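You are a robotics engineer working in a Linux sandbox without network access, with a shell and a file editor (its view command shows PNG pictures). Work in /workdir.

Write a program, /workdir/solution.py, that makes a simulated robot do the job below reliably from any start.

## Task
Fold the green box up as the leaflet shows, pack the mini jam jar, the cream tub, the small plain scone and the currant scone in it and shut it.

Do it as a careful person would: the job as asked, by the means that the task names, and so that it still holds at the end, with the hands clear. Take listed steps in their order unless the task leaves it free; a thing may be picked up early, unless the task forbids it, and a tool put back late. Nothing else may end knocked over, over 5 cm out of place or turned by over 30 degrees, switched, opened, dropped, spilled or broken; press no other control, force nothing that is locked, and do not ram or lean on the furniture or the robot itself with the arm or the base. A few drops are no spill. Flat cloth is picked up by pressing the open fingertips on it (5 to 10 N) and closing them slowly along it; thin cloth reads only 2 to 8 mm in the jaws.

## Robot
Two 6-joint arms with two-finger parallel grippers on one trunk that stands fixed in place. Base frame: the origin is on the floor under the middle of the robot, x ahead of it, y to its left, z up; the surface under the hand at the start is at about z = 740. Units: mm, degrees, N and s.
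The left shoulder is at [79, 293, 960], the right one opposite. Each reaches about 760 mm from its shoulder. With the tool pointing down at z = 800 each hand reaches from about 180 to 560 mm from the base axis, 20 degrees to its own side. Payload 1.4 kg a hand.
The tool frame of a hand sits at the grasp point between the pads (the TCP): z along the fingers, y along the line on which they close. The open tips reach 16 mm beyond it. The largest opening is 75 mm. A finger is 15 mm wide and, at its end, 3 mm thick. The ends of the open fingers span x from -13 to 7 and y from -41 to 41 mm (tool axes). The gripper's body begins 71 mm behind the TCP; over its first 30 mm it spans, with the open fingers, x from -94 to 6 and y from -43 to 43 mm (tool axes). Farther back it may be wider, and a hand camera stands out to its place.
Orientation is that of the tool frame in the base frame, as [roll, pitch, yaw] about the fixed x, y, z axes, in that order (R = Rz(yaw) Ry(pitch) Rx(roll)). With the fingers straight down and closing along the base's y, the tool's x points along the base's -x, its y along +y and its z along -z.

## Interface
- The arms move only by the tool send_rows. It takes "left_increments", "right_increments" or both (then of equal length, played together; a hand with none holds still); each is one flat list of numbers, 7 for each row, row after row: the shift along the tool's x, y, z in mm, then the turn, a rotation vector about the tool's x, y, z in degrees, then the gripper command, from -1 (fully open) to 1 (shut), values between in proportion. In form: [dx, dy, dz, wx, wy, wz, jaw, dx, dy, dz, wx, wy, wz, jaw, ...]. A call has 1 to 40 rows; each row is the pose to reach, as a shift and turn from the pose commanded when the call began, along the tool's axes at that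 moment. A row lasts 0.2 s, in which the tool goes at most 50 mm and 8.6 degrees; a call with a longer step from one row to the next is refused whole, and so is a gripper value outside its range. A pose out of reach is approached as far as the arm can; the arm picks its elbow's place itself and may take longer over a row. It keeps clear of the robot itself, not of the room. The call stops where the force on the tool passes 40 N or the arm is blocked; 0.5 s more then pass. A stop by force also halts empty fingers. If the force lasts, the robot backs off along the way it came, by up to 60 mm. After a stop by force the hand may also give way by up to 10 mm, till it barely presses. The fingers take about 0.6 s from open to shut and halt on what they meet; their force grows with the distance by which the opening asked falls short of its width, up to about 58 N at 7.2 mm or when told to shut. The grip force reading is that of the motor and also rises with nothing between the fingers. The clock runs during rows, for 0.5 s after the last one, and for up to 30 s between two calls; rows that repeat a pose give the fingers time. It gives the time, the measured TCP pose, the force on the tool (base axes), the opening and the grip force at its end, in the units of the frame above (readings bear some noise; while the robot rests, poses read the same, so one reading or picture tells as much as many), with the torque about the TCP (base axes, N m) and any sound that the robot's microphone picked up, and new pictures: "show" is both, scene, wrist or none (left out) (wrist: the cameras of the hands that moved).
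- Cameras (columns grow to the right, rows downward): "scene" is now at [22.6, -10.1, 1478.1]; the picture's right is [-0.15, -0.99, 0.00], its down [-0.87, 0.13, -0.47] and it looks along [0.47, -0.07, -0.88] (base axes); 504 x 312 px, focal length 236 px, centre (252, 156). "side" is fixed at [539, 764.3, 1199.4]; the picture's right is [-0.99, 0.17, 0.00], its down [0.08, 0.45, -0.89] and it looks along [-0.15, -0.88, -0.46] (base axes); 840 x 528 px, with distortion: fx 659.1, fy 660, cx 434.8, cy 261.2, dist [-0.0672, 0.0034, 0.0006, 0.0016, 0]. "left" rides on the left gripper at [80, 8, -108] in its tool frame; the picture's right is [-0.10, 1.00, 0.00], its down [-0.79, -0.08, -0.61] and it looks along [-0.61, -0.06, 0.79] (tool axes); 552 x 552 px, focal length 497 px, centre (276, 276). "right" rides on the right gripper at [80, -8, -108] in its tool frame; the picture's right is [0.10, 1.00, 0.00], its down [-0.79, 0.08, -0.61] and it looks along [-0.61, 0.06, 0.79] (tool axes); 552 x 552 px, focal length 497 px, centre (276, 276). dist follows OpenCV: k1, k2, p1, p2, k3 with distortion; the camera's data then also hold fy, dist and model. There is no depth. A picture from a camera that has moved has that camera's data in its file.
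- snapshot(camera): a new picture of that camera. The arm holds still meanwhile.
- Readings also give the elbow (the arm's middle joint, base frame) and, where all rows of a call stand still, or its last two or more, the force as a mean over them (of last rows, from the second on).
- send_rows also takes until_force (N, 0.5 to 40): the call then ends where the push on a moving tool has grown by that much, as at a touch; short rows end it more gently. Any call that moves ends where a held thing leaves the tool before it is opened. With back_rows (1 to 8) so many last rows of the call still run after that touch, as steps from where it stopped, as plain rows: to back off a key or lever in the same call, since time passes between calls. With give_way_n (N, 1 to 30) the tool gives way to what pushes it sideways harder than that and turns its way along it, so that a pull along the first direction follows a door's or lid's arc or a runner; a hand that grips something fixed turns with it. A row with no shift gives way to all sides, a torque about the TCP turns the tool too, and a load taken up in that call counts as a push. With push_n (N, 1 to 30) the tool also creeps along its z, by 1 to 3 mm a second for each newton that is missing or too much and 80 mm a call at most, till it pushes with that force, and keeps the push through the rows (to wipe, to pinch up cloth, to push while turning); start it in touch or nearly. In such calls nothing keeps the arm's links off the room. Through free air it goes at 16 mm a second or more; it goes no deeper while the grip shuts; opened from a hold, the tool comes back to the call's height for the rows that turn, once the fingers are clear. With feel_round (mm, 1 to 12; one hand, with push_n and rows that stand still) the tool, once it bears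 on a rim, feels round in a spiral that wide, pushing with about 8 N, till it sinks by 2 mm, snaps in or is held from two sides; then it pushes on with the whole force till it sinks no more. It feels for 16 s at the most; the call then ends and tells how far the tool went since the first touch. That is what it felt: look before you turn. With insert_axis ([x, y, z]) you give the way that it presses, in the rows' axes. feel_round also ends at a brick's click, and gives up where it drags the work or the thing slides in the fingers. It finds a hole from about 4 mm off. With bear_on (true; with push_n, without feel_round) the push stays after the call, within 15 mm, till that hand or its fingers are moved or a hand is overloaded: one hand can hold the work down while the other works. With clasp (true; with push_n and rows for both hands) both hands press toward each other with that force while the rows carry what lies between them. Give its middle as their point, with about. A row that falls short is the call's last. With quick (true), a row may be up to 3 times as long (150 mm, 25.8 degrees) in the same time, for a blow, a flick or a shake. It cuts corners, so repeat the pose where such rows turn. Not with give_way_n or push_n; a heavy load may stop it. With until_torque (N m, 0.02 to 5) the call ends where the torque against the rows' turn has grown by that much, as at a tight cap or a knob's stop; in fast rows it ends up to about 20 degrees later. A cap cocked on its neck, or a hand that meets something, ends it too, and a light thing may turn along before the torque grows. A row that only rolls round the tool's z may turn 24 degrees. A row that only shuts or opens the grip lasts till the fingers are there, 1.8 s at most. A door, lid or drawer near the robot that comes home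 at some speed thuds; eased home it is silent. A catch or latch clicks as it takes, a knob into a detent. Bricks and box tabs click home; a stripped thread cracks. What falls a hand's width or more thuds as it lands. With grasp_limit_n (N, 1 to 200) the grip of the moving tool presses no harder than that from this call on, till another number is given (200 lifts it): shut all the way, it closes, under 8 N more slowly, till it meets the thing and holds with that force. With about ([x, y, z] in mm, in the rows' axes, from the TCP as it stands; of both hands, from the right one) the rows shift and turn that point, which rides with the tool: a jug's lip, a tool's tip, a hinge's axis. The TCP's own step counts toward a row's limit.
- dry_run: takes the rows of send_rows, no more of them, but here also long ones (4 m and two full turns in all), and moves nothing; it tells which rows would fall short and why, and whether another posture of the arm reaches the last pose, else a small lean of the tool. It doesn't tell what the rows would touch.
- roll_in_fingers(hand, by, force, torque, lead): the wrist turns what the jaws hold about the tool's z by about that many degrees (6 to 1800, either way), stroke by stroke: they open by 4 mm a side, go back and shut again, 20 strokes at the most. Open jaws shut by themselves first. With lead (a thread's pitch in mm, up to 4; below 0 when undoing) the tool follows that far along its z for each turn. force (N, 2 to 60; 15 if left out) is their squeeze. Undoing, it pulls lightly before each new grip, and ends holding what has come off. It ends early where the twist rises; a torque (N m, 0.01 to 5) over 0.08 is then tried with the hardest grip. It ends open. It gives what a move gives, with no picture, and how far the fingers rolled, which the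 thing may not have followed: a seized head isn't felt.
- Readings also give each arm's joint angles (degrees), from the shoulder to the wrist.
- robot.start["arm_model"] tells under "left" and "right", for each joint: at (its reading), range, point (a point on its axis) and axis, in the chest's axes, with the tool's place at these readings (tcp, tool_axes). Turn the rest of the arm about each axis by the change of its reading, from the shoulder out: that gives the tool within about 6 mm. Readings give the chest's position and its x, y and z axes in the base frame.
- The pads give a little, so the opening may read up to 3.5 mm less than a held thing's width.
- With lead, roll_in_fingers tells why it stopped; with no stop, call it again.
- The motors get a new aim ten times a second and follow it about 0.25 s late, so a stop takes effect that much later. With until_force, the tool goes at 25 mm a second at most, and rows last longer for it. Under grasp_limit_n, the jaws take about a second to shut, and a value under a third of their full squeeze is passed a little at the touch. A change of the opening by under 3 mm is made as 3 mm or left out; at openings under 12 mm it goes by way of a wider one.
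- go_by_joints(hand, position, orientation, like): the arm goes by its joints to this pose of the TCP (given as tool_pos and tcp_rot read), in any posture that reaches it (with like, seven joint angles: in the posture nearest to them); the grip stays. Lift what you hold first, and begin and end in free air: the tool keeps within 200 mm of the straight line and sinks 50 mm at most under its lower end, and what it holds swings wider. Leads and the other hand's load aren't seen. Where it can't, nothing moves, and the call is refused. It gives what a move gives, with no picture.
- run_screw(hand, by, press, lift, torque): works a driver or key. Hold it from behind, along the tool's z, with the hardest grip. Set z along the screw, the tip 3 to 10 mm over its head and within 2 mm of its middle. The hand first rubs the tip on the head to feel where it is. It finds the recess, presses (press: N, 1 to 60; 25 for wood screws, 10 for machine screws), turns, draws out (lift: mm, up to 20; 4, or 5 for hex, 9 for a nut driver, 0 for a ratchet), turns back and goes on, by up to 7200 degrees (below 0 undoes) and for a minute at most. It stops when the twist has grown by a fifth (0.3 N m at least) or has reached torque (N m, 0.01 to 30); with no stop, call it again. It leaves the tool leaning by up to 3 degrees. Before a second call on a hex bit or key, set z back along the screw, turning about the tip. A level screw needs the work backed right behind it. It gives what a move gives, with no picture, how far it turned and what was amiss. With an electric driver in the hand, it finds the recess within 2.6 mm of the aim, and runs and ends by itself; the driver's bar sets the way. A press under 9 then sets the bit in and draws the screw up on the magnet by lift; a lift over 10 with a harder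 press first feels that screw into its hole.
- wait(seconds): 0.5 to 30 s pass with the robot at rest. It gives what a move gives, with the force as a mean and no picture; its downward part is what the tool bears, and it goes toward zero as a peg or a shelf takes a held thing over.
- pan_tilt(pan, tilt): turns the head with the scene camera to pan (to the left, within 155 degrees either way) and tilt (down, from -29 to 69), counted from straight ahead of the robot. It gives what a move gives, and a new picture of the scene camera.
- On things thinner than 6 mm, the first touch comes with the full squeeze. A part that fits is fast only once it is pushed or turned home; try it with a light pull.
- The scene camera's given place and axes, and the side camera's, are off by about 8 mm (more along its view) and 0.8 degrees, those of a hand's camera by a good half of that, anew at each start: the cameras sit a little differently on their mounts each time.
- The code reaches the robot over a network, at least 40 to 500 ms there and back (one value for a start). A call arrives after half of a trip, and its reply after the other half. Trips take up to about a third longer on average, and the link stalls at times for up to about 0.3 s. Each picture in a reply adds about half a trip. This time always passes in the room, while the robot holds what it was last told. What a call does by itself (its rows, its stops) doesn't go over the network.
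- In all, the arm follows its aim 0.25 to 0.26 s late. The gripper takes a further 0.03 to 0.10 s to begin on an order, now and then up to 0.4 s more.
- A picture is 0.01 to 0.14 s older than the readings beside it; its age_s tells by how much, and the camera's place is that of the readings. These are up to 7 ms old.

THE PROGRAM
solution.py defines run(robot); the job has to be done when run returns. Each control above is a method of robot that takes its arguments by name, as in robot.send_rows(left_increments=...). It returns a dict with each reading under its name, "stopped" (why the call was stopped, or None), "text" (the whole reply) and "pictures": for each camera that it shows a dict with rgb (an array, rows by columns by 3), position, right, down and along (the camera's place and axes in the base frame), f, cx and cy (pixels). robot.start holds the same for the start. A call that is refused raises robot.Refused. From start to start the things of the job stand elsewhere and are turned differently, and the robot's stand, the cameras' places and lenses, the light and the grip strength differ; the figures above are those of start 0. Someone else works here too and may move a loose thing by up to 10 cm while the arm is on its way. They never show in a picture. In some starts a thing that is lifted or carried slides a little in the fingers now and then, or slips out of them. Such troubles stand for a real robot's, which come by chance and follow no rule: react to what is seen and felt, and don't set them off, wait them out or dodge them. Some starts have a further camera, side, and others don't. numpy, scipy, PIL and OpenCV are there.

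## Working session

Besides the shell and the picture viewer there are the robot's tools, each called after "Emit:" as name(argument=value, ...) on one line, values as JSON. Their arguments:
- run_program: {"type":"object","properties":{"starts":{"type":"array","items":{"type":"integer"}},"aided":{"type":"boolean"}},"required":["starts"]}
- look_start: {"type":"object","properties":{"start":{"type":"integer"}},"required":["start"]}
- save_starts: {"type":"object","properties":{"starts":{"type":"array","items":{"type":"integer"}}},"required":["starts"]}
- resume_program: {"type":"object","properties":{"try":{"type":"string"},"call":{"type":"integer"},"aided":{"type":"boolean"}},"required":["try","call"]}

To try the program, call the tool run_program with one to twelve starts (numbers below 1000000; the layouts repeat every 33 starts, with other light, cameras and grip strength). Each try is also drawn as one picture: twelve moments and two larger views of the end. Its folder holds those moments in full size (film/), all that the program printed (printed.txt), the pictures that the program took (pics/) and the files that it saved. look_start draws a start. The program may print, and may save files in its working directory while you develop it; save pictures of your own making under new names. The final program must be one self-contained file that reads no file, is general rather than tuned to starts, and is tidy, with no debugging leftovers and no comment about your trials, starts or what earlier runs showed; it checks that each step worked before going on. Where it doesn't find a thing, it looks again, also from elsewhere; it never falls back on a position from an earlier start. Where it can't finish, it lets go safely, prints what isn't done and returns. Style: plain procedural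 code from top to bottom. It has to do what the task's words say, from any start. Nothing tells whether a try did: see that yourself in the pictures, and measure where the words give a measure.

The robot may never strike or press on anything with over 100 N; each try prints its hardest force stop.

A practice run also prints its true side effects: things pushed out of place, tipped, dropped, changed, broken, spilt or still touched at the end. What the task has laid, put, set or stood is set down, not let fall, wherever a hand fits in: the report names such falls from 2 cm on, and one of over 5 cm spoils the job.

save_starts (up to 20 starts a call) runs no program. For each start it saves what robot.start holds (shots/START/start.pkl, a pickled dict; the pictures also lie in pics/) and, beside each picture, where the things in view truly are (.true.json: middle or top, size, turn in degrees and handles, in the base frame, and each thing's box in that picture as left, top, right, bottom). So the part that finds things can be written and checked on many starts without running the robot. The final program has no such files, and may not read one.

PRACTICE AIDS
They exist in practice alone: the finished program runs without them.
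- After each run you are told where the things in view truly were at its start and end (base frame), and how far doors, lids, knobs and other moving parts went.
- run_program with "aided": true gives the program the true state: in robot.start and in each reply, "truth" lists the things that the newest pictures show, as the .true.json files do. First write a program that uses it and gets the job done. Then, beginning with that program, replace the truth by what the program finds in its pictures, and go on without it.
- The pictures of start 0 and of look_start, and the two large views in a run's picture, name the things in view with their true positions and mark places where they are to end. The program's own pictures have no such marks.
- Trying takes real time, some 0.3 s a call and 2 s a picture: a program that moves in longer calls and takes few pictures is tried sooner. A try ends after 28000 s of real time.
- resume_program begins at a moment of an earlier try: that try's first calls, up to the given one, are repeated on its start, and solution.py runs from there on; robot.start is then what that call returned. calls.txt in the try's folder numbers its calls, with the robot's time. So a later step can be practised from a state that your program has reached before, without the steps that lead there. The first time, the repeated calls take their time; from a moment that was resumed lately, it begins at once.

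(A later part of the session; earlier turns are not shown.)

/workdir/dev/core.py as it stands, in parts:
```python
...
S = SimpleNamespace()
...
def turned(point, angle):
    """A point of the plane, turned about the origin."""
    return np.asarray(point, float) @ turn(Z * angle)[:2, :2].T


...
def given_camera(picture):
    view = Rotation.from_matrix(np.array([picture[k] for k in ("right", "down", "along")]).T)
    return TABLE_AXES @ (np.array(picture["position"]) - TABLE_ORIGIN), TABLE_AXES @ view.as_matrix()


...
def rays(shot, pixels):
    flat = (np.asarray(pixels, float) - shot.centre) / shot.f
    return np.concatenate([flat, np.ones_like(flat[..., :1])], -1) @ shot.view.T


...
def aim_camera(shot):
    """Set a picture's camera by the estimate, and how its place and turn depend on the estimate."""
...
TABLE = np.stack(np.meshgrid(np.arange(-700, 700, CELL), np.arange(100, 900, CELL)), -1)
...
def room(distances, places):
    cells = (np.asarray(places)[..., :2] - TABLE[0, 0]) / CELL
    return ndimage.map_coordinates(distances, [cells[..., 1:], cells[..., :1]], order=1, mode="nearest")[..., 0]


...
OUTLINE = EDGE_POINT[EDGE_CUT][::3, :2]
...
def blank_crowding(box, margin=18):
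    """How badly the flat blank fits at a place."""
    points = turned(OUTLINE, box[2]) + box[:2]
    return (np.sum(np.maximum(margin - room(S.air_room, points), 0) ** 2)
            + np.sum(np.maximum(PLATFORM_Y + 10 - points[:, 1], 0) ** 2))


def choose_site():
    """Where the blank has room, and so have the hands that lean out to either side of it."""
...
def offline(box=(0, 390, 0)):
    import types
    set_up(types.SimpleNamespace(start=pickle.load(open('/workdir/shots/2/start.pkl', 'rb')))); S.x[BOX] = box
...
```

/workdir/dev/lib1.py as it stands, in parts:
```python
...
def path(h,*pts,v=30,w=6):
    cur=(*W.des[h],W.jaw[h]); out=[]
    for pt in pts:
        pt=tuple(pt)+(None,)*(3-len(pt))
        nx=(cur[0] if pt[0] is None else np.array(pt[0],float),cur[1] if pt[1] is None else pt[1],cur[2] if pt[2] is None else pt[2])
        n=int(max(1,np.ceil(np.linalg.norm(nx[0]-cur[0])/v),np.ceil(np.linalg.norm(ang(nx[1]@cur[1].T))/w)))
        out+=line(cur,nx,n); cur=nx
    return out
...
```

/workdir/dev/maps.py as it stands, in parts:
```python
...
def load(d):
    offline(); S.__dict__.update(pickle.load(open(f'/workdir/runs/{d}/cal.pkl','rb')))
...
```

View /workdir/view/a.png

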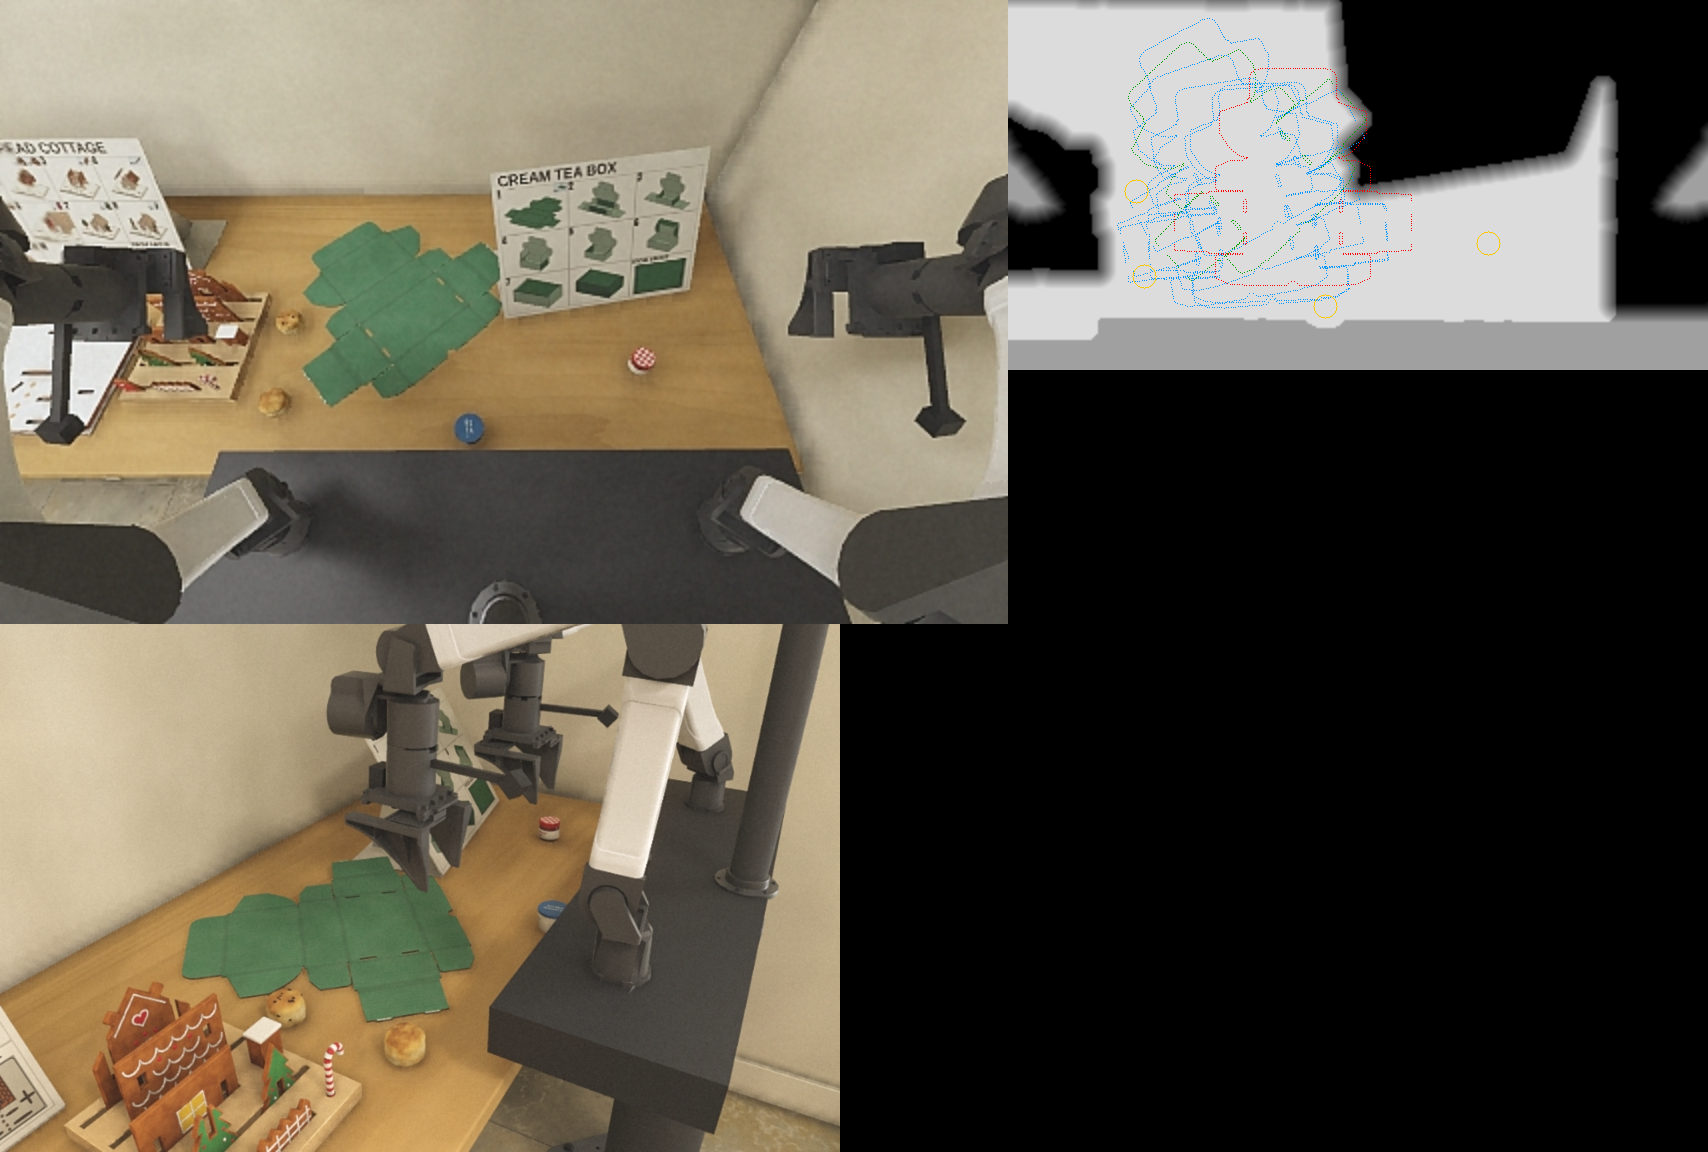

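```bash
cd /workdir && cat dev/sim.py; cat dev/devtools.py | head -150; grep -n "SITE\|site" runs/092_start359/log.txt | head; ls runs/092_start359
```

```text
"""kinematic stand-in: sim.py [ready|all] layouts... ; oracle vision, checks clearances of every row"""
import sys; sys.path.insert(0,'/workdir/dev')
import pickle,types,traceback,os,time
os.environ['OMP_NUM_THREADS']=os.environ['OPENBLAS_NUM_THREADS']='1'
import numpy as np, core as C, world
from core import *
L=pickle.load(open('/workdir/dev/layouts.pkl','rb'))
EYE=np.array([10,22,738.]); W=types.SimpleNamespace(); VERB=os.environ.get('V')
SKIP={'where','bend','plan_rows','move','move_both','<dictcomp>','<listcomp>','<genexpr>','plan','flag','check','nearest_joints','note_bend','<lambda>'}
def where():
    f=[f.name for f in traceback.extract_stack() if f.name not in SKIP]; return '/'.join(f[-2:])
def flag(kind,v,extra=''):
    k=(kind,where())
    if k not in W.flags or v<W.flags[k][0]: W.flags[k]=(round(v),extra)
def call(name,**kw):
    S.calls+=1; W.rows+=len(kw.get('left_increments',kw.get('right_increments',[])))//7
    for h in HANDS:
        g=S.arm[h].goal[6]
        if g<1:
            near=[n for n,p in W.things.items() if np.linalg.norm(p-S.arm[h].goal[:2])<20 and S.arm[h].goal[2]<25]
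            if near and W.gap[h]>50: W.held[h]=near[0]
        else: W.held[h]=None
        if W.held[h]: W.things[W.held[h]]=S.arm[h].goal[:2].copy()
        W.gap[h]=g; S.reply[h+'_finger_gap']=45 if W.held[h] else max(g,2)
    S.reply['heard']='click'
    return dict(stopped=None,text='',pictures={'scene':None})
_plan=C.plan_rows
def plan(hand,poses,step,spin):
    rows=_plan(hand,poses,step,spin); o=OTHER[hand]; so=body_spheres(o,S.arm[o].joints,S.arm[o].goal[6]); w=where()
    both=w.endswith(('rest','drag')); cloud=panel_cloud(S.x)[::3] if w.endswith(('travel','rest','bring')) and crease('back')>5 else None
    for r in rows[::2]+rows[-1:]:
        p=r[1]; sp=body_spheres(hand,r[2],45 if W.held[hand] else p[6]); at=p[:6].round().tolist()
        if W.held[hand]: sp=np.r_[[[*p[:2],p[2]+9,24]],sp]
        v=platform_room(sp)
        if v<8: flag('platform',v,at)
        v=clear_arms(sp,so)
        if v<10 and not both: flag('arms',v,at)
        for n,(lo,hi) in W.boxes.items():
            v=(np.linalg.norm(np.maximum(np.maximum(lo-sp[:,:3],sp[:,:3]-hi),0),axis=1)-sp[:,3]).min()
            if v<(15 if n=='wall' else 6): flag(n.split()[0],v,(n,at))
        for n,q in W.things.items():
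            if n==W.held[hand] or np.linalg.norm(q-p[:2])<30 and ('pick' in w or 'set_' in w or 'pack_next' in w): continue
            v=(np.hypot(np.maximum(np.linalg.norm(sp[:,:2]-q,axis=1)-25,0),np.maximum(sp[:,2]-42,0))-sp[:,3]).min()
            if v<3 and n not in S.packed: flag('thing',v,(n,q.round().tolist(),at))
        if cloud is not None and np.linalg.norm(p[:3]-poses[-1][:3])>25 and np.linalg.norm(p[:3]-S.arm[hand].goal[:3])>25:
            v=(np.linalg.norm(sp[:-7,None,:3]-cloud,axis=2)-sp[:-7,3:]).min()
            if v<3: flag('card',v,(to_box(p[:3]).round().tolist()))
    return rows
def bend(h,p,miss):
    b=np.linalg.norm(miss[3:6])/0.3
    if b>2 and not where().endswith(('travel','rest')) or b>25: flag('bend',-b,(h,p[:6].round().tolist()))
def plan_view(shot,places,z):
    w=world.wood(W.stand,EYE,places); return types.SimpleNamespace(wood=w,seen=np.ones_like(w),card=np.zeros_like(w))
def take(*a,**k): return types.SimpleNamespace(eye=EYE)
def locate_blank(): C.rest(); W.box[2]=wrap(W.box[2]); S.x[BOX]=W.box; return take()
def find_things(names): C.rest(); S.things.update({n:W.things[n]+W.rng.normal(0,3,2) for n in names})
_drag=C.drag
def drag(goal):
    _drag(goal); new=W.box+(goal-S.x[BOX])*W.rng.uniform(0.7,1.2)+W.rng.normal(0,1,3)*(3,3,1); W.drags+=1
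    for t in np.linspace(0,1,5):
        b=W.box+(new-W.box)*t; pts=turned(OUTLINE,b[2])+b[:2]
        for n,q in W.things.items():
            v=np.linalg.norm(pts-q,axis=1).min()-25
            if v<3: flag('blank-thing',v,n)
        for n,(lo,hi) in W.boxes.items():
            v=np.linalg.norm(np.maximum(np.maximum(lo[:2]-pts,pts-hi[:2]),0),axis=1).min()
            if v<5 and t>0 and lo[2]==0: flag('blank-'+n.split()[0],v,b.round().tolist())

    W.box=new
_park=C.park
def park(name,barred): W.parks+=1; _park(name,barred)
def study(shots,scans=()):
    if crease('right back ear')==10: S.x[CREASE['right back ear']]=11
def log(*a):
    if VERB: print(*a)
    if a[0]=='site': W.site=a[1]
    if a[0]=='pair' and np.linalg.norm((a[1][0]-a[1][1])[:2])<230: flag('pair',np.linalg.norm((a[1][0]-a[1][1])[:2]),(W.box.round(),a[1]))
C.__dict__.update(call=call,plan_rows=plan,note_bend=bend,plan_view=plan_view,take=take,locate_blank=locate_blank,find_things=find_things,drag=drag,park=park,study=study,log=log,
    look=lambda *c:True,spot_closely=lambda h,n,*a:W.things[n].copy(),tip=lambda h:S.arm[h].goal[:3],state=lambda *a:0,peek=lambda *a:0,save=lambda n:0,note_move=lambda p:0,note_room=lambda *a:0,compare=lambda *a:0,
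    filled=lambda slot:(C.rest(),True)[1],note_failure=lambda:0)
def start(k,seed=0):
    st=dict(pickle.load(open(f'/workdir/shots/{k%33}/start.pkl','rb'))); set_up(types.SimpleNamespace(start=st)); l=L[k%33]; W.rng=np.random.default_rng(k*100+seed)
    for h in HANDS: S.x[ARM[h]:ARM[h]+6]=W.rng.normal(0,1,6)*(.3,.3,.3,1.3,1.5,2.5)+(0,0,0,-2.5,0,0)
    W.stand,W.box,W.things=l['stand'],l['box'].astype(float),{n:p.astype(float) for n,p in l['things'].items()}
    W.boxes={n:(np.array(a),np.array(b)) for n,(a,b) in world.boxes(W.stand).items()}; W.flags={}; W.held=dict.fromkeys(HANDS); W.gap=dict.fromkeys(HANDS,75); W.drags=W.parks=W.rows=0; W.site=None
def show(k,err=''):
    print(k,'site',W.site,'drags',W.drags,'parks',W.parks,'rows',W.rows,'calls',S.calls,err)
    for (kind,w),(v,e) in W.flags.items(): print('   ',kind,w,v,str(e).replace('.0',''))
def one(k,mode):
    start(k); err=''
    try:
        C.get_ready()
        if mode=='all': C.fold_box(); C.pack(); C.shut()
    except Failed as e: err=f'FAILED {e} '+'/'.join(f.name for f in traceback.extract_tb(sys.exc_info()[2])[1:] if f.name not in SKIP)
    if VERB: print({n:p.round() for n,p in W.things.items()})
    show(k,err); sys.stdout.flush()
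if __name__=='__main__':
    import multiprocessing as M
    ks=[int(a) for a in sys.argv[2:]] or range(33)
    with M.Pool(2) as P: P.starmap(one,[(k,sys.argv[1]) for k in ks],1)
# development hooks, appended to the build
import pickle, os
np.set_printoptions(suppress=True, linewidth=220, precision=1)
LOG = open('log.txt', 'a') if 'runs' in os.getcwd() else None
TRUTH = {}
SHOW = [False]
PEEK = [False]
def log(*a): print(f'#{getattr(S, "calls", 0)}', *a, file=LOG, flush=True)
def note_truth(r):
    extra = [k for k in r if not k.startswith(('left', 'right', 'chest', 'head')) and k not in ('clock', 'stopped', 'text', 'pictures', 'truth', 'taken', 'arm_model', 'stops so far')]
    if extra: log('EXTRA', {k: r[k] for k in extra})
    for l in r.get('text', '').split('\n'):
        if any(w in l for w in ('sound', 'click', 'thud', 'heard', 'microphone')): log('TEXT', l[:200])
    if r.get('truth') and r.get('pictures'):
        TRUTH.clear(); TRUTH.update({t['name']: t for t in r['truth']})
def short(n): return ''.join(w[0] if w in ('left', 'right') else w[:2].capitalize() for w in n.replace(' wall', '').replace('lid wing', 'wing').replace(' flap', '').split())
def truth(tag=''):
    b = TRUTH.get('green box')
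    log(tag, 'TRUTH', ' '.join(f"{short(n[10:])}={t['now']:.0f}" for n, t in sorted(TRUTH.items()) if 'now' in t and abs(t['now']) > 0.7), b and (-b['centre'][1], b['centre'][0], b['centre'][2], b['yaw'] + 90, b['tilt']))
def estimate(tag=''):
    log(tag, 'EST', ' '.join(f"{short(n)}={crease(n):.0f}" for n in sorted(CREASE) if abs(crease(n)) > 0.7), S.x[BOX])
def state(h, tag=''):
    log(tag, h[0], 'tip', to_box(tip(h)), 'err', tip(h) - here(h)[:3], 'F', TABLE_AXES @ S.reply[h + '_force'], 'gap', S.reply[h + '_finger_gap'], S.reply.get('sound', ''))
def show_fit(shot, pixels, met, change, prior):
    if not SHOW[0]: return
    log('fit', shot.camera, f'{met.sum()}/{len(met)}', change[:9])
    im = shot.rgb[..., ::-1].copy(); im[shot.hidden > 0] //= 2
    for p, m in zip(pixels, met): cv2.circle(im, (int(p[0]), int(p[1])), 1, (0, 255, 255) if m else (0, 0, 255), -1)
    os.makedirs('fit', exist_ok=True); cv2.imwrite(f'fit/{S.calls:03d}_{shot.camera}.jpg', im)
def save(name):
    pickle.dump({k: v for k, v in S.__dict__.items() if k not in ('robot', 'reply')}, open(name + '.pkl', 'wb')); log('SAVED', name)
def restore(robot, path):
    S.packed, S.held = [], None
    S.__dict__.update(pickle.load(open(path, 'rb'))); S.robot, S.reply = robot, robot.start
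    if len(S.x) < SIZE: S.x = np.insert(S.x, 73, 0); S.cov = np.insert(np.insert(S.cov, 73, 0, 0), 73, 0, 1)
    for a in S.arm.values(): a.goal = np.r_[a.goal, np.zeros(12 - len(a.goal))]
def fold_state(**angles):
    x = S.x.copy()
    for k, v in angles.items():
        for n in CREASE:
            if n == k.replace('_', ' ') or n.endswith(' ' + k.replace('_', ' ')) and k not in ('front', 'back'): x[CREASE[n]] = v
    return x
_G = np.array([(a, b, 0) for a in np.arange(-240, 241, 5.) for b in np.arange(-127, 310, 5.)]); _K = panel_at(_G); _G, _K = np.r_[_G[_K >= 0], EDGE_POINT], np.r_[_K[_K >= 0], EDGE_PANEL]
def panel_cloud(x):
    R, t = panel_frames(x); return np.einsum('nij,nj->ni', R[_K], _G) + t[_K]
def spheres_at(h, p):
    j, m = joints_for(h, p); return body_spheres(h, j, p[6]), m
def clear_panels(sp, x, skip=(), ignore=0, at=None):
    P = panel_cloud(x); k = np.array([not any(NAMES[i] == s for s in skip) for i in range(len(NAMES))])[_K]
    if ignore: sp = sp[np.linalg.norm(sp[:, :3] - at, axis=1) > ignore]
    d = np.linalg.norm(sp[:, None, :3] - P[k][None], axis=2) - sp[:, 3:] - 1.5; i = np.unravel_index(d.argmin(), d.shape)
    return round(d[i]), NAMES[_K[k][i[1]]]
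def clear_arms(a, b): return round((np.linalg.norm(a[:, None, :3] - b[None, :, :3], axis=2) - a[:, None, 3] - b[None, :, 3]).min())
def offline(box=(0, 390, 0)):
    import types
    set_up(types.SimpleNamespace(start=pickle.load(open('/workdir/shots/2/start.pkl', 'rb')))); S.x[BOX] = box
def peek(tag='', cam='side'):
    seen = {}
    for c in cam.split('+'): call('snapshot', camera=c); seen.update(TRUTH)
    TRUTH.update(seen); truth(tag)

def note_move(plans):
    if LOG is None: return
    with open('moves.txt', 'a') as f:
        for h in plans:
            a = S.arm[h]; c = solve_joints(h, *a.command, a.joints)[0]
            print(SIDE[h], *np.r_[a.goal, a.joints, c, read_joints(h), a.way, S.reply[h + '_force']].round(3), file=f)
from scipy.spatial import ConvexHull
def _hull(v): return ConvexHull(np.array(v, float)).equations
def _box(x, y, z): return _hull([(a, b, c) for a in x for b in y for c in z])
_FINGER = {'tip': _hull([(x, y, z) for z, xs, t in ((16, (-4, 7.5), 2.5), (-8, (-26, 7.5), 6.5)) for x in xs for y in (0, t)]),
           'finger': _hull([(x, y, z) for z, xs, t in ((-8, (-26, 7.5), 6.5), (-29, (-45, 7.5), 15)) for x in xs for y in (0, t)]),
           'root': _hull([(x, y, z) for z, xs, t in ((-29, (-45, 7.5), 15), (-50, (-93, 7.5), 23), (-66, (-93, 7.5), 23)) for x in xs for y in (0, t)])}
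_BODY = {'plate': _box((-94, 7), (-43, 43), (-80, -66)), 'motor': _box((-70, -12), (-29, 29), (-200, -80)), 'strut': _box((-12, 75), (-12, 12), (-120, -104)), 'camera': _box((70, 104), (-24, 24), (-127, -88))}
def grip_clear(p, x, skip=(), parts=None):
    "least distances of the gripper's parts to panels and table: list of (distance, part, panel)"
    place, axes = tool_pose(p); keep = ~np.isin(_K, [NAMES.index(s) for s in skip]); L = (panel_cloud(x)[keep] - place) @ axes; K = _K[keep]; out = []
    F = np.c_[L[:, 0], abs(L[:, 1]) - p[6] / 2, L[:, 2]]
    for group, Q in ((_FINGER, F), (_BODY, L)):
        for name, eq in group.items():
            d = (Q @ eq[:, :3].T + eq[:, 3]).max(1) - 1.5
            for k in np.unique(K[d < 30]): out.append((round(d[K == k].min()), name, short(NAMES[k])))
    for name, v in (('root', [(-93, s * (p[6] / 2 + 23), -50) for s in (-1, 1)]), ('plate', [(a, b, -66) for a in (-94, 7) for b in (-43, 43)]), ('camera', [(a, b, c) for a in (70, 104) for b in (-24, 24) for c in (-127, -88)])):
        out.append((round((place + np.array(v) @ axes.T)[:, 2].min()), name, 'table'))
    return sorted(out)
def platform_clear(sp):
    sp = sp[:-7]; d = np.c_[np.maximum(sp[:, 1] - np.where(sp[:, 2] > 60, 160, 140), 0), np.maximum(sp[:, 2] - 125, 0)]
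    return round((np.linalg.norm(d, axis=1) - sp[:, 3]).min())
def report(h, p, x, tag='', other=None, under=6):
    sp, m = spheres_at(h, p); seen = {}
    for d, part, panel in grip_clear(p, x):
        if d < under: seen.setdefault((part, panel), d)
    print(tag, f'j{m:.0f} pl{platform_clear(sp)}', '' if other is None else f'arm{clear_arms(sp, other)}', ' '.join(f'{a}/{b}:{d}' for (a, b), d in seen.items()))

def cheat(h=None, off=(0, 0)):
    "set the estimate from the truth"
    peek('cheat', 'side+scene'); b = TRUTH['green box']; rock = b['tilt']
    S.x[BOX] = (-b['centre'][1] + off[0], b['centre'][0] - 61.5 * (1 - cos(rock)) + off[1], b['yaw'] + 90); S.x[CREASE['floor']] = rock
    for n, t in TRUTH.items():
        k = n[10:].replace(' wall top', ' top').replace(' wall', '').replace('lid wing', 'wing').replace(' flap', '').replace('lid tuck', 'tuck')
        if 'now' in t and k in CREASE: S.x[CREASE[k]] = t['now']
        elif 'now' in t: log('UNKNOWN', n)

def true_name(n): return n[10:].replace(' wall top', ' top').replace(' wall', '').replace('lid wing', 'wing').replace(' flap', '').replace('lid tuck', 'tuck')
def compare(tag=''):
    "estimate against the truth of the newest picture"
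    b = TRUTH.get('green box'); out = []; T = {true_name(n): t['now'] for n, t in TRUTH.items() if 'now' in t and n.startswith('green box')}
    if b: T['floor'] = b['tilt']; out.append(f"d{S.x[BOX] - (-b['centre'][1], b['centre'][0] - 61.5 * (1 - cos(b['tilt'])), b['yaw'] + 90)}")
    out += [f"{short(n)}={crease(n):.0f}" + (f"/{T[n]:.0f}" if n in T and abs(T[n] - crease(n)) > 1.5 else '' if n in T else '?') for n in NAMES if abs(crease(n)) > 1.5 or abs(T.get(n, 0)) > 1.5]
    log('CMP', tag, S.x[BOX], *out)
_KEPT = {}
def keep_truth(merge=False):
    if merge: TRUTH.update({k: v for k, v in _KEPT.items() if k not in TRUTH})
    _KEPT.clear(); _KEPT.update(TRUTH)
def peek(tag='', cam='scene'):
    if 'truth' not in S.robot.start or not PEEK[0]: return
    seen = {}
    for c in cam.split('+'): call('snapshot', camera=c); seen.update(TRUTH)
    TRUTH.update(seen); truth(tag)

def note_room(h, p):
    sp = spheres_at(h, p)[0]; a = platform_clear(sp); b = clear_arms(sp, spheres_at(OTHER[h], S.arm[OTHER[h]].goal)[0])
    if a < 12 or b < 10: log('TIGHT', h, 'platform', a, 'arms', b, p[:7])

def note_failure():
    import traceback
    log('FAILED', traceback.format_exc().splitlines()[-1], [f'{f.name}:{f.lineno}' for f in traceback.extract_tb(__import__('sys').exc_info()[2])]); save('failed')
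_BEND = {}
def note_bend(h, p, miss):
    b = np.linalg.norm(miss[3:6]) / 0.3
    if b > 3 and b > _BEND.get(S.calls, 0) + 4: _BEND[S.calls] = b; log('BEND', h, round(b), p[:6])
def where():
    import traceback
    return '/'.join([f.name for f in traceback.extract_stack() if f.name not in ('where', 'move', 'move_both', 'note_study', 'study', 'inspect', 'glance')][-2:])

def truth_now():
    b = TRUTH.get('green box'); T = {true_name(n): t['now'] for n, t in TRUTH.items() if 'now' in t and n.startswith('green box')}
    if b: T['floor'] = b['tilt']; T['BOX'] = (-b['centre'][1], b['centre'][0] - 61.5 * (1 - cos(b['tilt'])), b['yaw'] + 90)
    return T
def note_study(shots, scans):
    if LOG is None: return
    os.makedirs('study', exist_ok=True)
    light = [dict(camera=s.camera, png=cv2.imencode('.png', s.rgb)[1], hidden=cv2.imencode('.png', s.hidden)[1], f=s.f, centre=s.centre, given=s.given, joints=s.joints) for s in shots]
    pickle.dump(dict(x=S.x, cov=S.cov, arm=S.arm, shots=light, scans=scans, truth=truth_now(), where=where(), packed=S.packed), open(f'study/{S.calls:03d}.pkl', 'wb'))
def load_study(path):
    global robot_mask
    d = pickle.load(open(path, 'rb')); S.x, S.cov, S.arm, S.packed = d['x'], d['cov'], d['arm'], d['packed']; shots = []
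    for l in d['shots']:
        shot = SimpleNamespace(camera=l['camera'], rgb=cv2.imdecode(l['png'], -1), hidden=cv2.imdecode(l['hidden'], -1), f=l['f'], centre=l['centre'], given=l['given'], joints=l['joints'])
        aim_camera(shot); add_colours(shot); shots.append(shot)
17:#34 site [-130.  395.    0.]
cal.pkl
calls.txt
failed.pkl
film
film.png
laid_out.pkl
log.txt
moves.txt
pics
printed.txt
solution.py
```

```bash
cd /workdir && cat > /tmp/leaf.py <<'E'
import sys,json,pickle; sys.path.insert(0,'/workdir/dev')
from core import *
offline(); S.__dict__.update(pickle.load(open('/workdir/runs/092_start359/cal.pkl','rb')))
j=json.load(open('/workdir/runs/092_start359/pics/004_scene.json')); 
shot=SimpleNamespace(camera='scene',f=j['f'],centre=np.array([j['cx'],j['cy']]),given=given_camera(j)); aim_camera(shot)
def at(px,z): r=rays(shot,np.array(px)/2); return shot.eye+r*(z-shot.eye[2])/r[2]
bl,br=at((505,318),0),at((690,289),0); print(bl,br,np.linalg.norm(br-bl))
for z in range(150,330,20):
    tl,tr=at((491,173),z),at((710,147),z); print(z,tl,tr,np.linalg.norm(tr-tl),(tl-bl)@(br-bl)/np.linalg.norm(br-bl),np.linalg.norm(tl-bl))
print('rack',at((236,401),0),at((270,295),22),at((120,400),0))
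im=cv2.imread('/workdir/runs/092_start359/pics/004_scene.png'); 
import glob
a=cv2.resize(im[60:180,200:380],None,fx=5,fy=5,interpolation=cv2.INTER_CUBIC)
fs=sorted(glob.glob('/workdir/runs/092_start359/pics/*right.png'))
b=[cv2.resize(cv2.imread(f),(300,300)) for f in fs[1:7]]
cv2.imwrite('/workdir/view/a.png',np.hstack([a,np.vstack([np.hstack(b[:3]),np.hstack(b[3:])])]))
E
rm -f view/a.png; python3 /tmp/leaf.py
```

```text
[ -0.5 470.7   0. ] [412.6 540.2   0. ] 418.9046511197793
150 [-27.6 752.7 150. ] [472.9 830.1 150. ] 506.4277980139593 20.07179416890474 320.56512454648066
170 [-26.4 728.2 170. ] [457. 803. 170.] 489.197791631897 17.114987641993597 309.6682654972614
190 [-25.3 703.7 190. ] [441.1 775.9 190. ] 471.9677852498345 14.158181115082465 301.7084378523581
210 [-24.2 679.2 210. ] [425.2 748.8 210. ] 454.73777886777225 11.201374588171312 296.9219417981502
230 [-23.1 654.7 230. ] [409.3 721.7 230. ] 437.50777248570984 8.244568061260187 295.46304135323606
250 [-22.  630.3 250. ] [393.4 694.5 250. ] 420.2777661036476 5.287761534349061 297.38071444676797
270 [-20.8 605.8 270. ] [377.5 667.4 270. ] 403.0477597215852 2.330955007437935 302.61077488860553
290 [-19.7 581.3 290. ] [361.6 640.3 290. ] 385.8177533395228 -0.625851519473193 310.98614770941236
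310 [-18.6 556.8 310. ] [345.7 613.2 310. ] 368.5877469574604 -3.58265804638434 322.26169224753465
rack [-519.9  291.9    0. ] [-512.7  523.    22. ] [-747.6  296.3    0. ]
```

View /workdir/view/a.png

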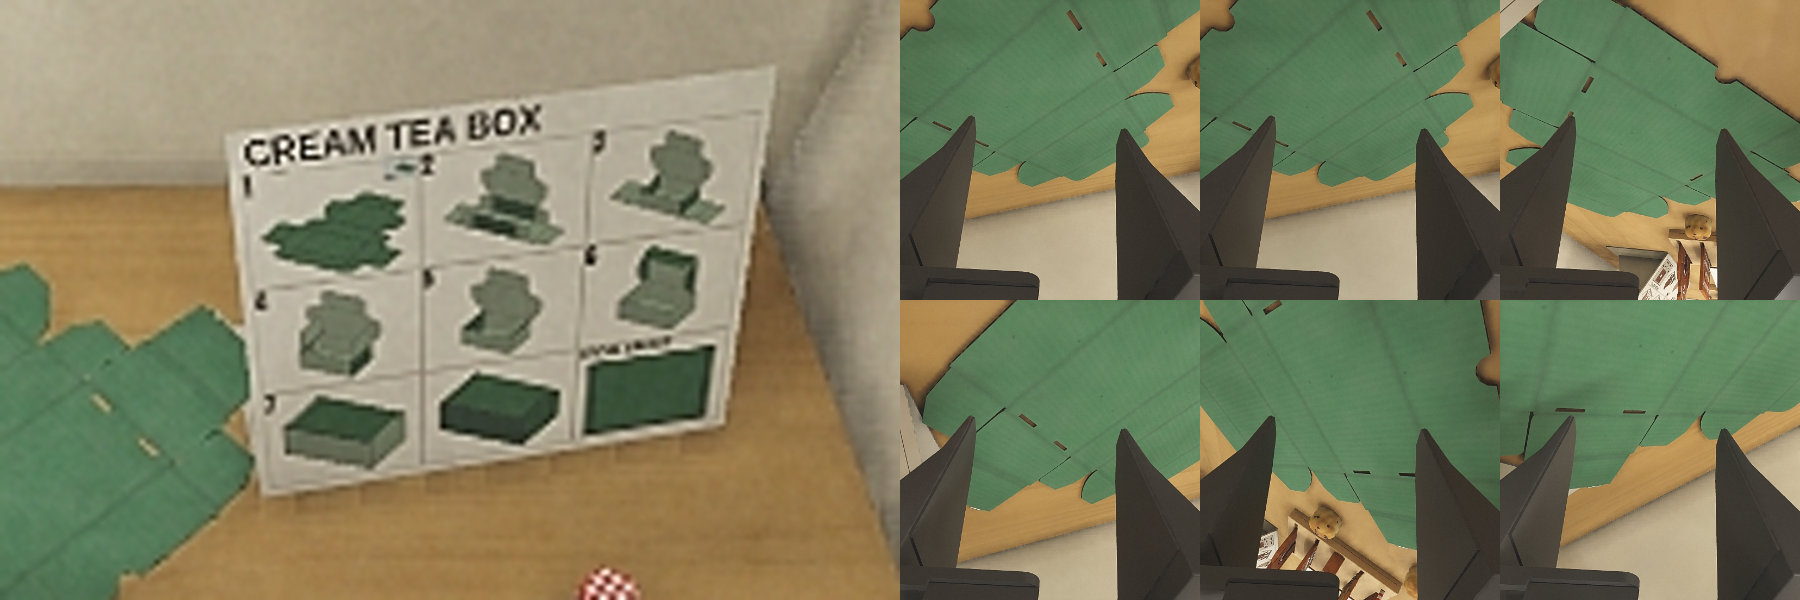

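```bash
cd /workdir && cat > /tmp/sites.py <<'E'
import sys,glob,pickle; sys.path.insert(0,'/workdir/dev')
from core import *
offline(); C={}
for f in sorted(glob.glob('/workdir/runs/*/cal.pkl')):
    d=pickle.load(open(f,'rb'))
    if 'table_end' in d and d['air_room'].shape==TABLE.shape[:2]: C[int(f.split('start')[1].split('/')[0])%33]=f
M={}
for k,f in sorted(C.items()):
    d=pickle.load(open(f,'rb')); S.__dict__.update(d); s=choose_site(); M[k]={n:d[n] for n in ('air_room','floor_room','table_front','table_end')}
    print(k,f[14:-8],s,round(blank_crowding(s)),room(S.air_room,np.array([(-315, 20), (315, 20), (130, 130),(230,160),(147,130)]) + s[:2]),round(room(S.air_room, turned(OUTLINE,0)+s[:2]).min()))
pickle.dump(M,open('/workdir/dev/maps.pkl','wb'))
E
python3 /tmp/sites.py
```

```text
0 093_start330 [ 20. 400.   0.] 0 [ 89.4 152.   79.7   4.   65.2] 48
1 089_start1 [-75. 400.   0.] 33 [ 87.7 239.4 150.1 110.9 148. ] 12
3 092_start333 [-60. 400.   0.] 2 [157.  208.7 124.8  81.2 122.3] 17
4 093_start334 [-35. 400.   0.] 0 [178.  203.2 118.   76.  115.7] 19
5 093_start335 [ 10. 400.   0.] 0 [ 91.3 288.  209.6 148.5 201.7] 127
6 093_start336 [-40. 400.   0.] 0 [133.  154.1  71.   20.   61.3] 21
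7 092_start337 [  0. 400.   0.] 0 [117.  204.  110.5  64.  102.6] 38
8 093_start338 [ -5. 400.   0.] 0 [108.3 220.  111.6  80.  110. ] 20
9 092_start339 [ 30. 400.   0.] 0 [ 91.1 192.  109.6  55.7 100. ] 47
10 093_start340 [-25. 400.   0.] 0 [140.  225.6  98.1  67.4  92.7] 18
11 089_start11 [ 30. 400.   0.] 0 [ 91.4 200.  120.9  67.1 111. ] 55
12 093_start342 [  5. 405.   0.] 339 [ 83.8 155.   58.6  19.   52.9] 8
13 093_start343 [-20. 395.   0.] 40 [ 93.  210.1 107.9  73.  107. ] 13
14 096_start377 [ 15. 400.   0.] 0 [ 91.4 232.1 138.2  99.7 133.4] 51
15 096_start378 [  0. 400.   0.] 0 [165.  261.  190.3 156.  190. ] 59
16 096_start379 [ 65. 400.   0.] 0 [ 90.4 317.6 219.5 184.  216.4] 103
17 096_start380 [-65. 400.   0.] 0 [ 98.1 160.   57.8  16.   49.4] 18
18 093_start348 [-90. 400.   0.] 19 [128.6 268.3 142.1 120.6 143.6] 14
19 093_start349 [  0. 400.   0.] 0 [174.7 257.  235.9 191.1 233.6] 69
20 093_start350 [-50. 400.   0.] 0 [115.3 168.   70.5  28.   62.4] 19
21 093_start351 [ 70. 400.   0.] 0 [ 91.  106.1  56.    0.   39. ] 35
22 092_start352 [  0. 400.   0.] 0 [175.3 248.  134.  106.3 134. ] 29
23 092_start353 [-35. 400.   0.] 3 [190.2 236.  190.  163.8 190. ] 16
24 096_start387 [ 30. 400.   0.] 0 [ 91.  228.  134.8  92.  129.4] 48
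25 096_start388 [-20. 400.   0.] 0 [ 97.1 180.6  73.6  31.2  63.3] 21
26 096_start389 [  0. 400.   0.] 0 [113.  200.1 108.9  68.  104.2] 24
27 096_start390 [  0. 400.   0.] 0 [164.3 261.  182.9 141.7 181.7] 33
28 096_start391 [  0. 400.   0.] 0 [108.7 210.  131.6  85.9 127.7] 42
29 092_start359 [-130.  395.    0.] 3455 [91.3 80.8  0.   0.   0. ] 0
30 096_start393 [  0. 400.   0.] 0 [109.  272.  166.  124.4 166. ] 25
31 096_start394 [  0. 400.   0.] 0 [112.4 190.5  93.4  38.7  82.2] 40
32 096_start395 [-35. 400.   0.] 9 [135.  184.7  79.2  42.8  72.8] 16
```

```bash
cd /workdir && cat > tools/leafmove.py <<'E'
"""did anything beside the work move? first against last head picture, in the leaflet's and the rack's part"""
import sys,glob,json,cv2,numpy as np
ims=[]
for d in sorted(sum((glob.glob(f'/workdir/runs/{r}_*') for r in sys.argv[1:]),[])):
    fs=sorted(glob.glob(d+'/pics/*_scene.png'))
    if len(fs)<12: continue
    a=cv2.imread(fs[2],0).astype(np.float32); best=None
    j0=json.load(open(fs[2][:-3]+'json'))
    late=[f for f in fs[-14:] if np.allclose(json.load(open(f[:-3]+'json'))['along'],j0['along'],atol=.004)]
    hp=lambda i: i-cv2.GaussianBlur(i,(0,0),4)
    rgb=cv2.imread(fs[2]).astype(int); white=(rgb.min(2)>0.62*rgb.max(2))&(rgb.max(2)>110)
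    g=(rgb[...,1]>rgb[...,2]+8); g[:, :240]=0
    n,l,st,c=cv2.connectedComponentsWithStats(g.astype(np.uint8)); c=c[1:][(st[1:,4]>60)&(st[1:,4]<900)]
    x,y=np.median(c,0).astype(int); x0,y0=max(x-45,0),max(y-30,0); T=hp(a)[y0:y+25,x0:x+35]
    out=[]
    for f in late:
        b=hp(cv2.imread(f,0).astype(np.float32)); r=cv2.matchTemplate(b,T,cv2.TM_CCOEFF_NORMED); _,m,_,p=cv2.minMaxLoc(r); out.append((round(m,2),p[0]-x0,p[1]-y0))
    k=int(d.split('start')[1]); print(d[14:],k%33,max(out))
E
python3 tools/leafmove.py 092 093 096 097
```

```text
092_start333 3 (0.99, np.int64(0), np.int64(0))
092_start337 7 (0.99, np.int64(0), np.int64(0))
092_start339 9 (0.98, np.int64(0), np.int64(0))
092_start346 16 (0.99, np.int64(0), np.int64(0))
092_start347 17 (0.81, np.int64(-1), np.int64(-1))
092_start352 22 (0.98, np.int64(0), np.int64(0))
092_start353 23 (0.99, np.int64(0), np.int64(0))
092_start359 29 (0.46, np.int64(24), np.int64(23))
093_start330 0 (0.88, np.int64(-1), np.int64(0))
093_start334 4 (0.99, np.int64(0), np.int64(0))
093_start335 5 (0.99, np.int64(0), np.int64(0))
093_start336 6 (0.99, np.int64(0), np.int64(0))
093_start338 8 (1.0, np.int64(0), np.int64(0))
093_start340 10 (1.0, np.int64(0), np.int64(0))
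093_start342 12 (0.95, np.int64(0), np.int64(0))
093_start343 13 (1.0, np.int64(0), np.int64(0))
093_start348 18 (1.0, np.int64(0), np.int64(0))
093_start349 19 (0.99, np.int64(0), np.int64(0))
093_start350 20 (1.0, np.int64(0), np.int64(0))
093_start351 21 (0.4, np.int64(-4), np.int64(-6))
096_start377 14 (1.0, np.int64(0), np.int64(0))
096_start378 15 (1.0, np.int64(0), np.int64(0))
096_start379 16 (0.99, np.int64(0), np.int64(0))
096_start380 17 (0.96, np.int64(0), np.int64(0))
096_start387 24 (1.0, np.int64(0), np.int64(0))
096_start388 25 (0.98, np.int64(0), np.int64(0))
096_start389 26 (1.0, np.int64(0), np.int64(0))
096_start390 27 (1.0, np.int64(0), np.int64(0))
096_start391 28 (1.0, np.int64(0), np.int64(0))
096_start393 30 (0.99, np.int64(0), np.int64(0))
096_start394 31 (1.0, np.int64(0), np.int64(0))
096_start395 32 (1.0, np.int64(0), np.int64(0))
097_start1001 11 (0.86, np.int64(0), np.int64(-1))
097_start1008 18 (0.99, np.int64(0), np.int64(0))
097_start1013 23 (0.99, np.int64(0), np.int64(0))
097_start990 0 (0.99, np.int64(0), np.int64(0))
097_start991 1 (0.99, np.int64(0), np.int64(0))
097_start993 3 (0.99, np.int64(0), np.int64(0))
097_start994 4 (0.61, np.int64(9), np.int64(1))
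```

```bash
cd /workdir && cat > tools/leafwhen.py <<'E'
import sys,glob,json,cv2,numpy as np
rows=[]
for d in sys.argv[1:]:
    d='/workdir/runs/'+d; fs=sorted(glob.glob(d+'/pics/*_scene.png'))[2:]
    hp=lambda i: i-cv2.GaussianBlur(i,(0,0),4)
    rgb=cv2.imread(fs[0]).astype(int); g=(rgb[...,1]>rgb[...,2]+8); g[:, :240]=0
    n,l,st,c=cv2.connectedComponentsWithStats(g.astype(np.uint8)); c=c[1:][(st[1:,4]>60)&(st[1:,4]<900)]
    x,y=np.median(c,0).astype(int); x0,y0=max(x-45,0),max(y-30,0); cut=lambda f: hp(cv2.imread(f,0).astype(np.float32))[y0:y+25,x0:x+35]
    T=cut(fs[0]); sc=[float(cv2.matchTemplate(cut(f),T,cv2.TM_CCOEFF_NORMED)[0,0]) for f in fs]
    top=np.maximum.accumulate(sc[::-1])[::-1]; ks=[k for k in range(1,len(fs)) if top[k]<top[k-1]-0.03 and k<len(fs)-3]
    print(d[14:],[(fs[k-1][-13:-10],fs[k][-13:-10],round(top[k],2)) for k in ks])
    if ks: k=max(ks,key=lambda k:top[k-1]-top[k]); rows.append(np.hstack([cv2.imread(fs[j])[20:260,100:] for j in (0,k-1,k,-1)]))
cv2.imwrite('/workdir/view/a.png',np.vstack(rows))
E
rm -f view/a.png; python3 tools/leafwhen.py 097_start994 093_start351 092_start347 093_start330 097_start1001
```

```text
097_start994 [('113', '120', np.float64(0.08))]
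093_start351 [('143', '148', np.float64(0.41)), ('148', '156', np.float64(0.01)), ('273', '277', np.float64(-0.05))]
092_start347 [('167', '172', np.float64(0.51))]
093_start330 [('160', '165', np.float64(0.87)), ('215', '234', np.float64(0.77)), ('241', '263', np.float64(0.25)), ('272', '286', np.float64(0.07))]
097_start1001 [('112', '119', np.float64(0.82)), ('421', '431', np.float64(0.66))]
```

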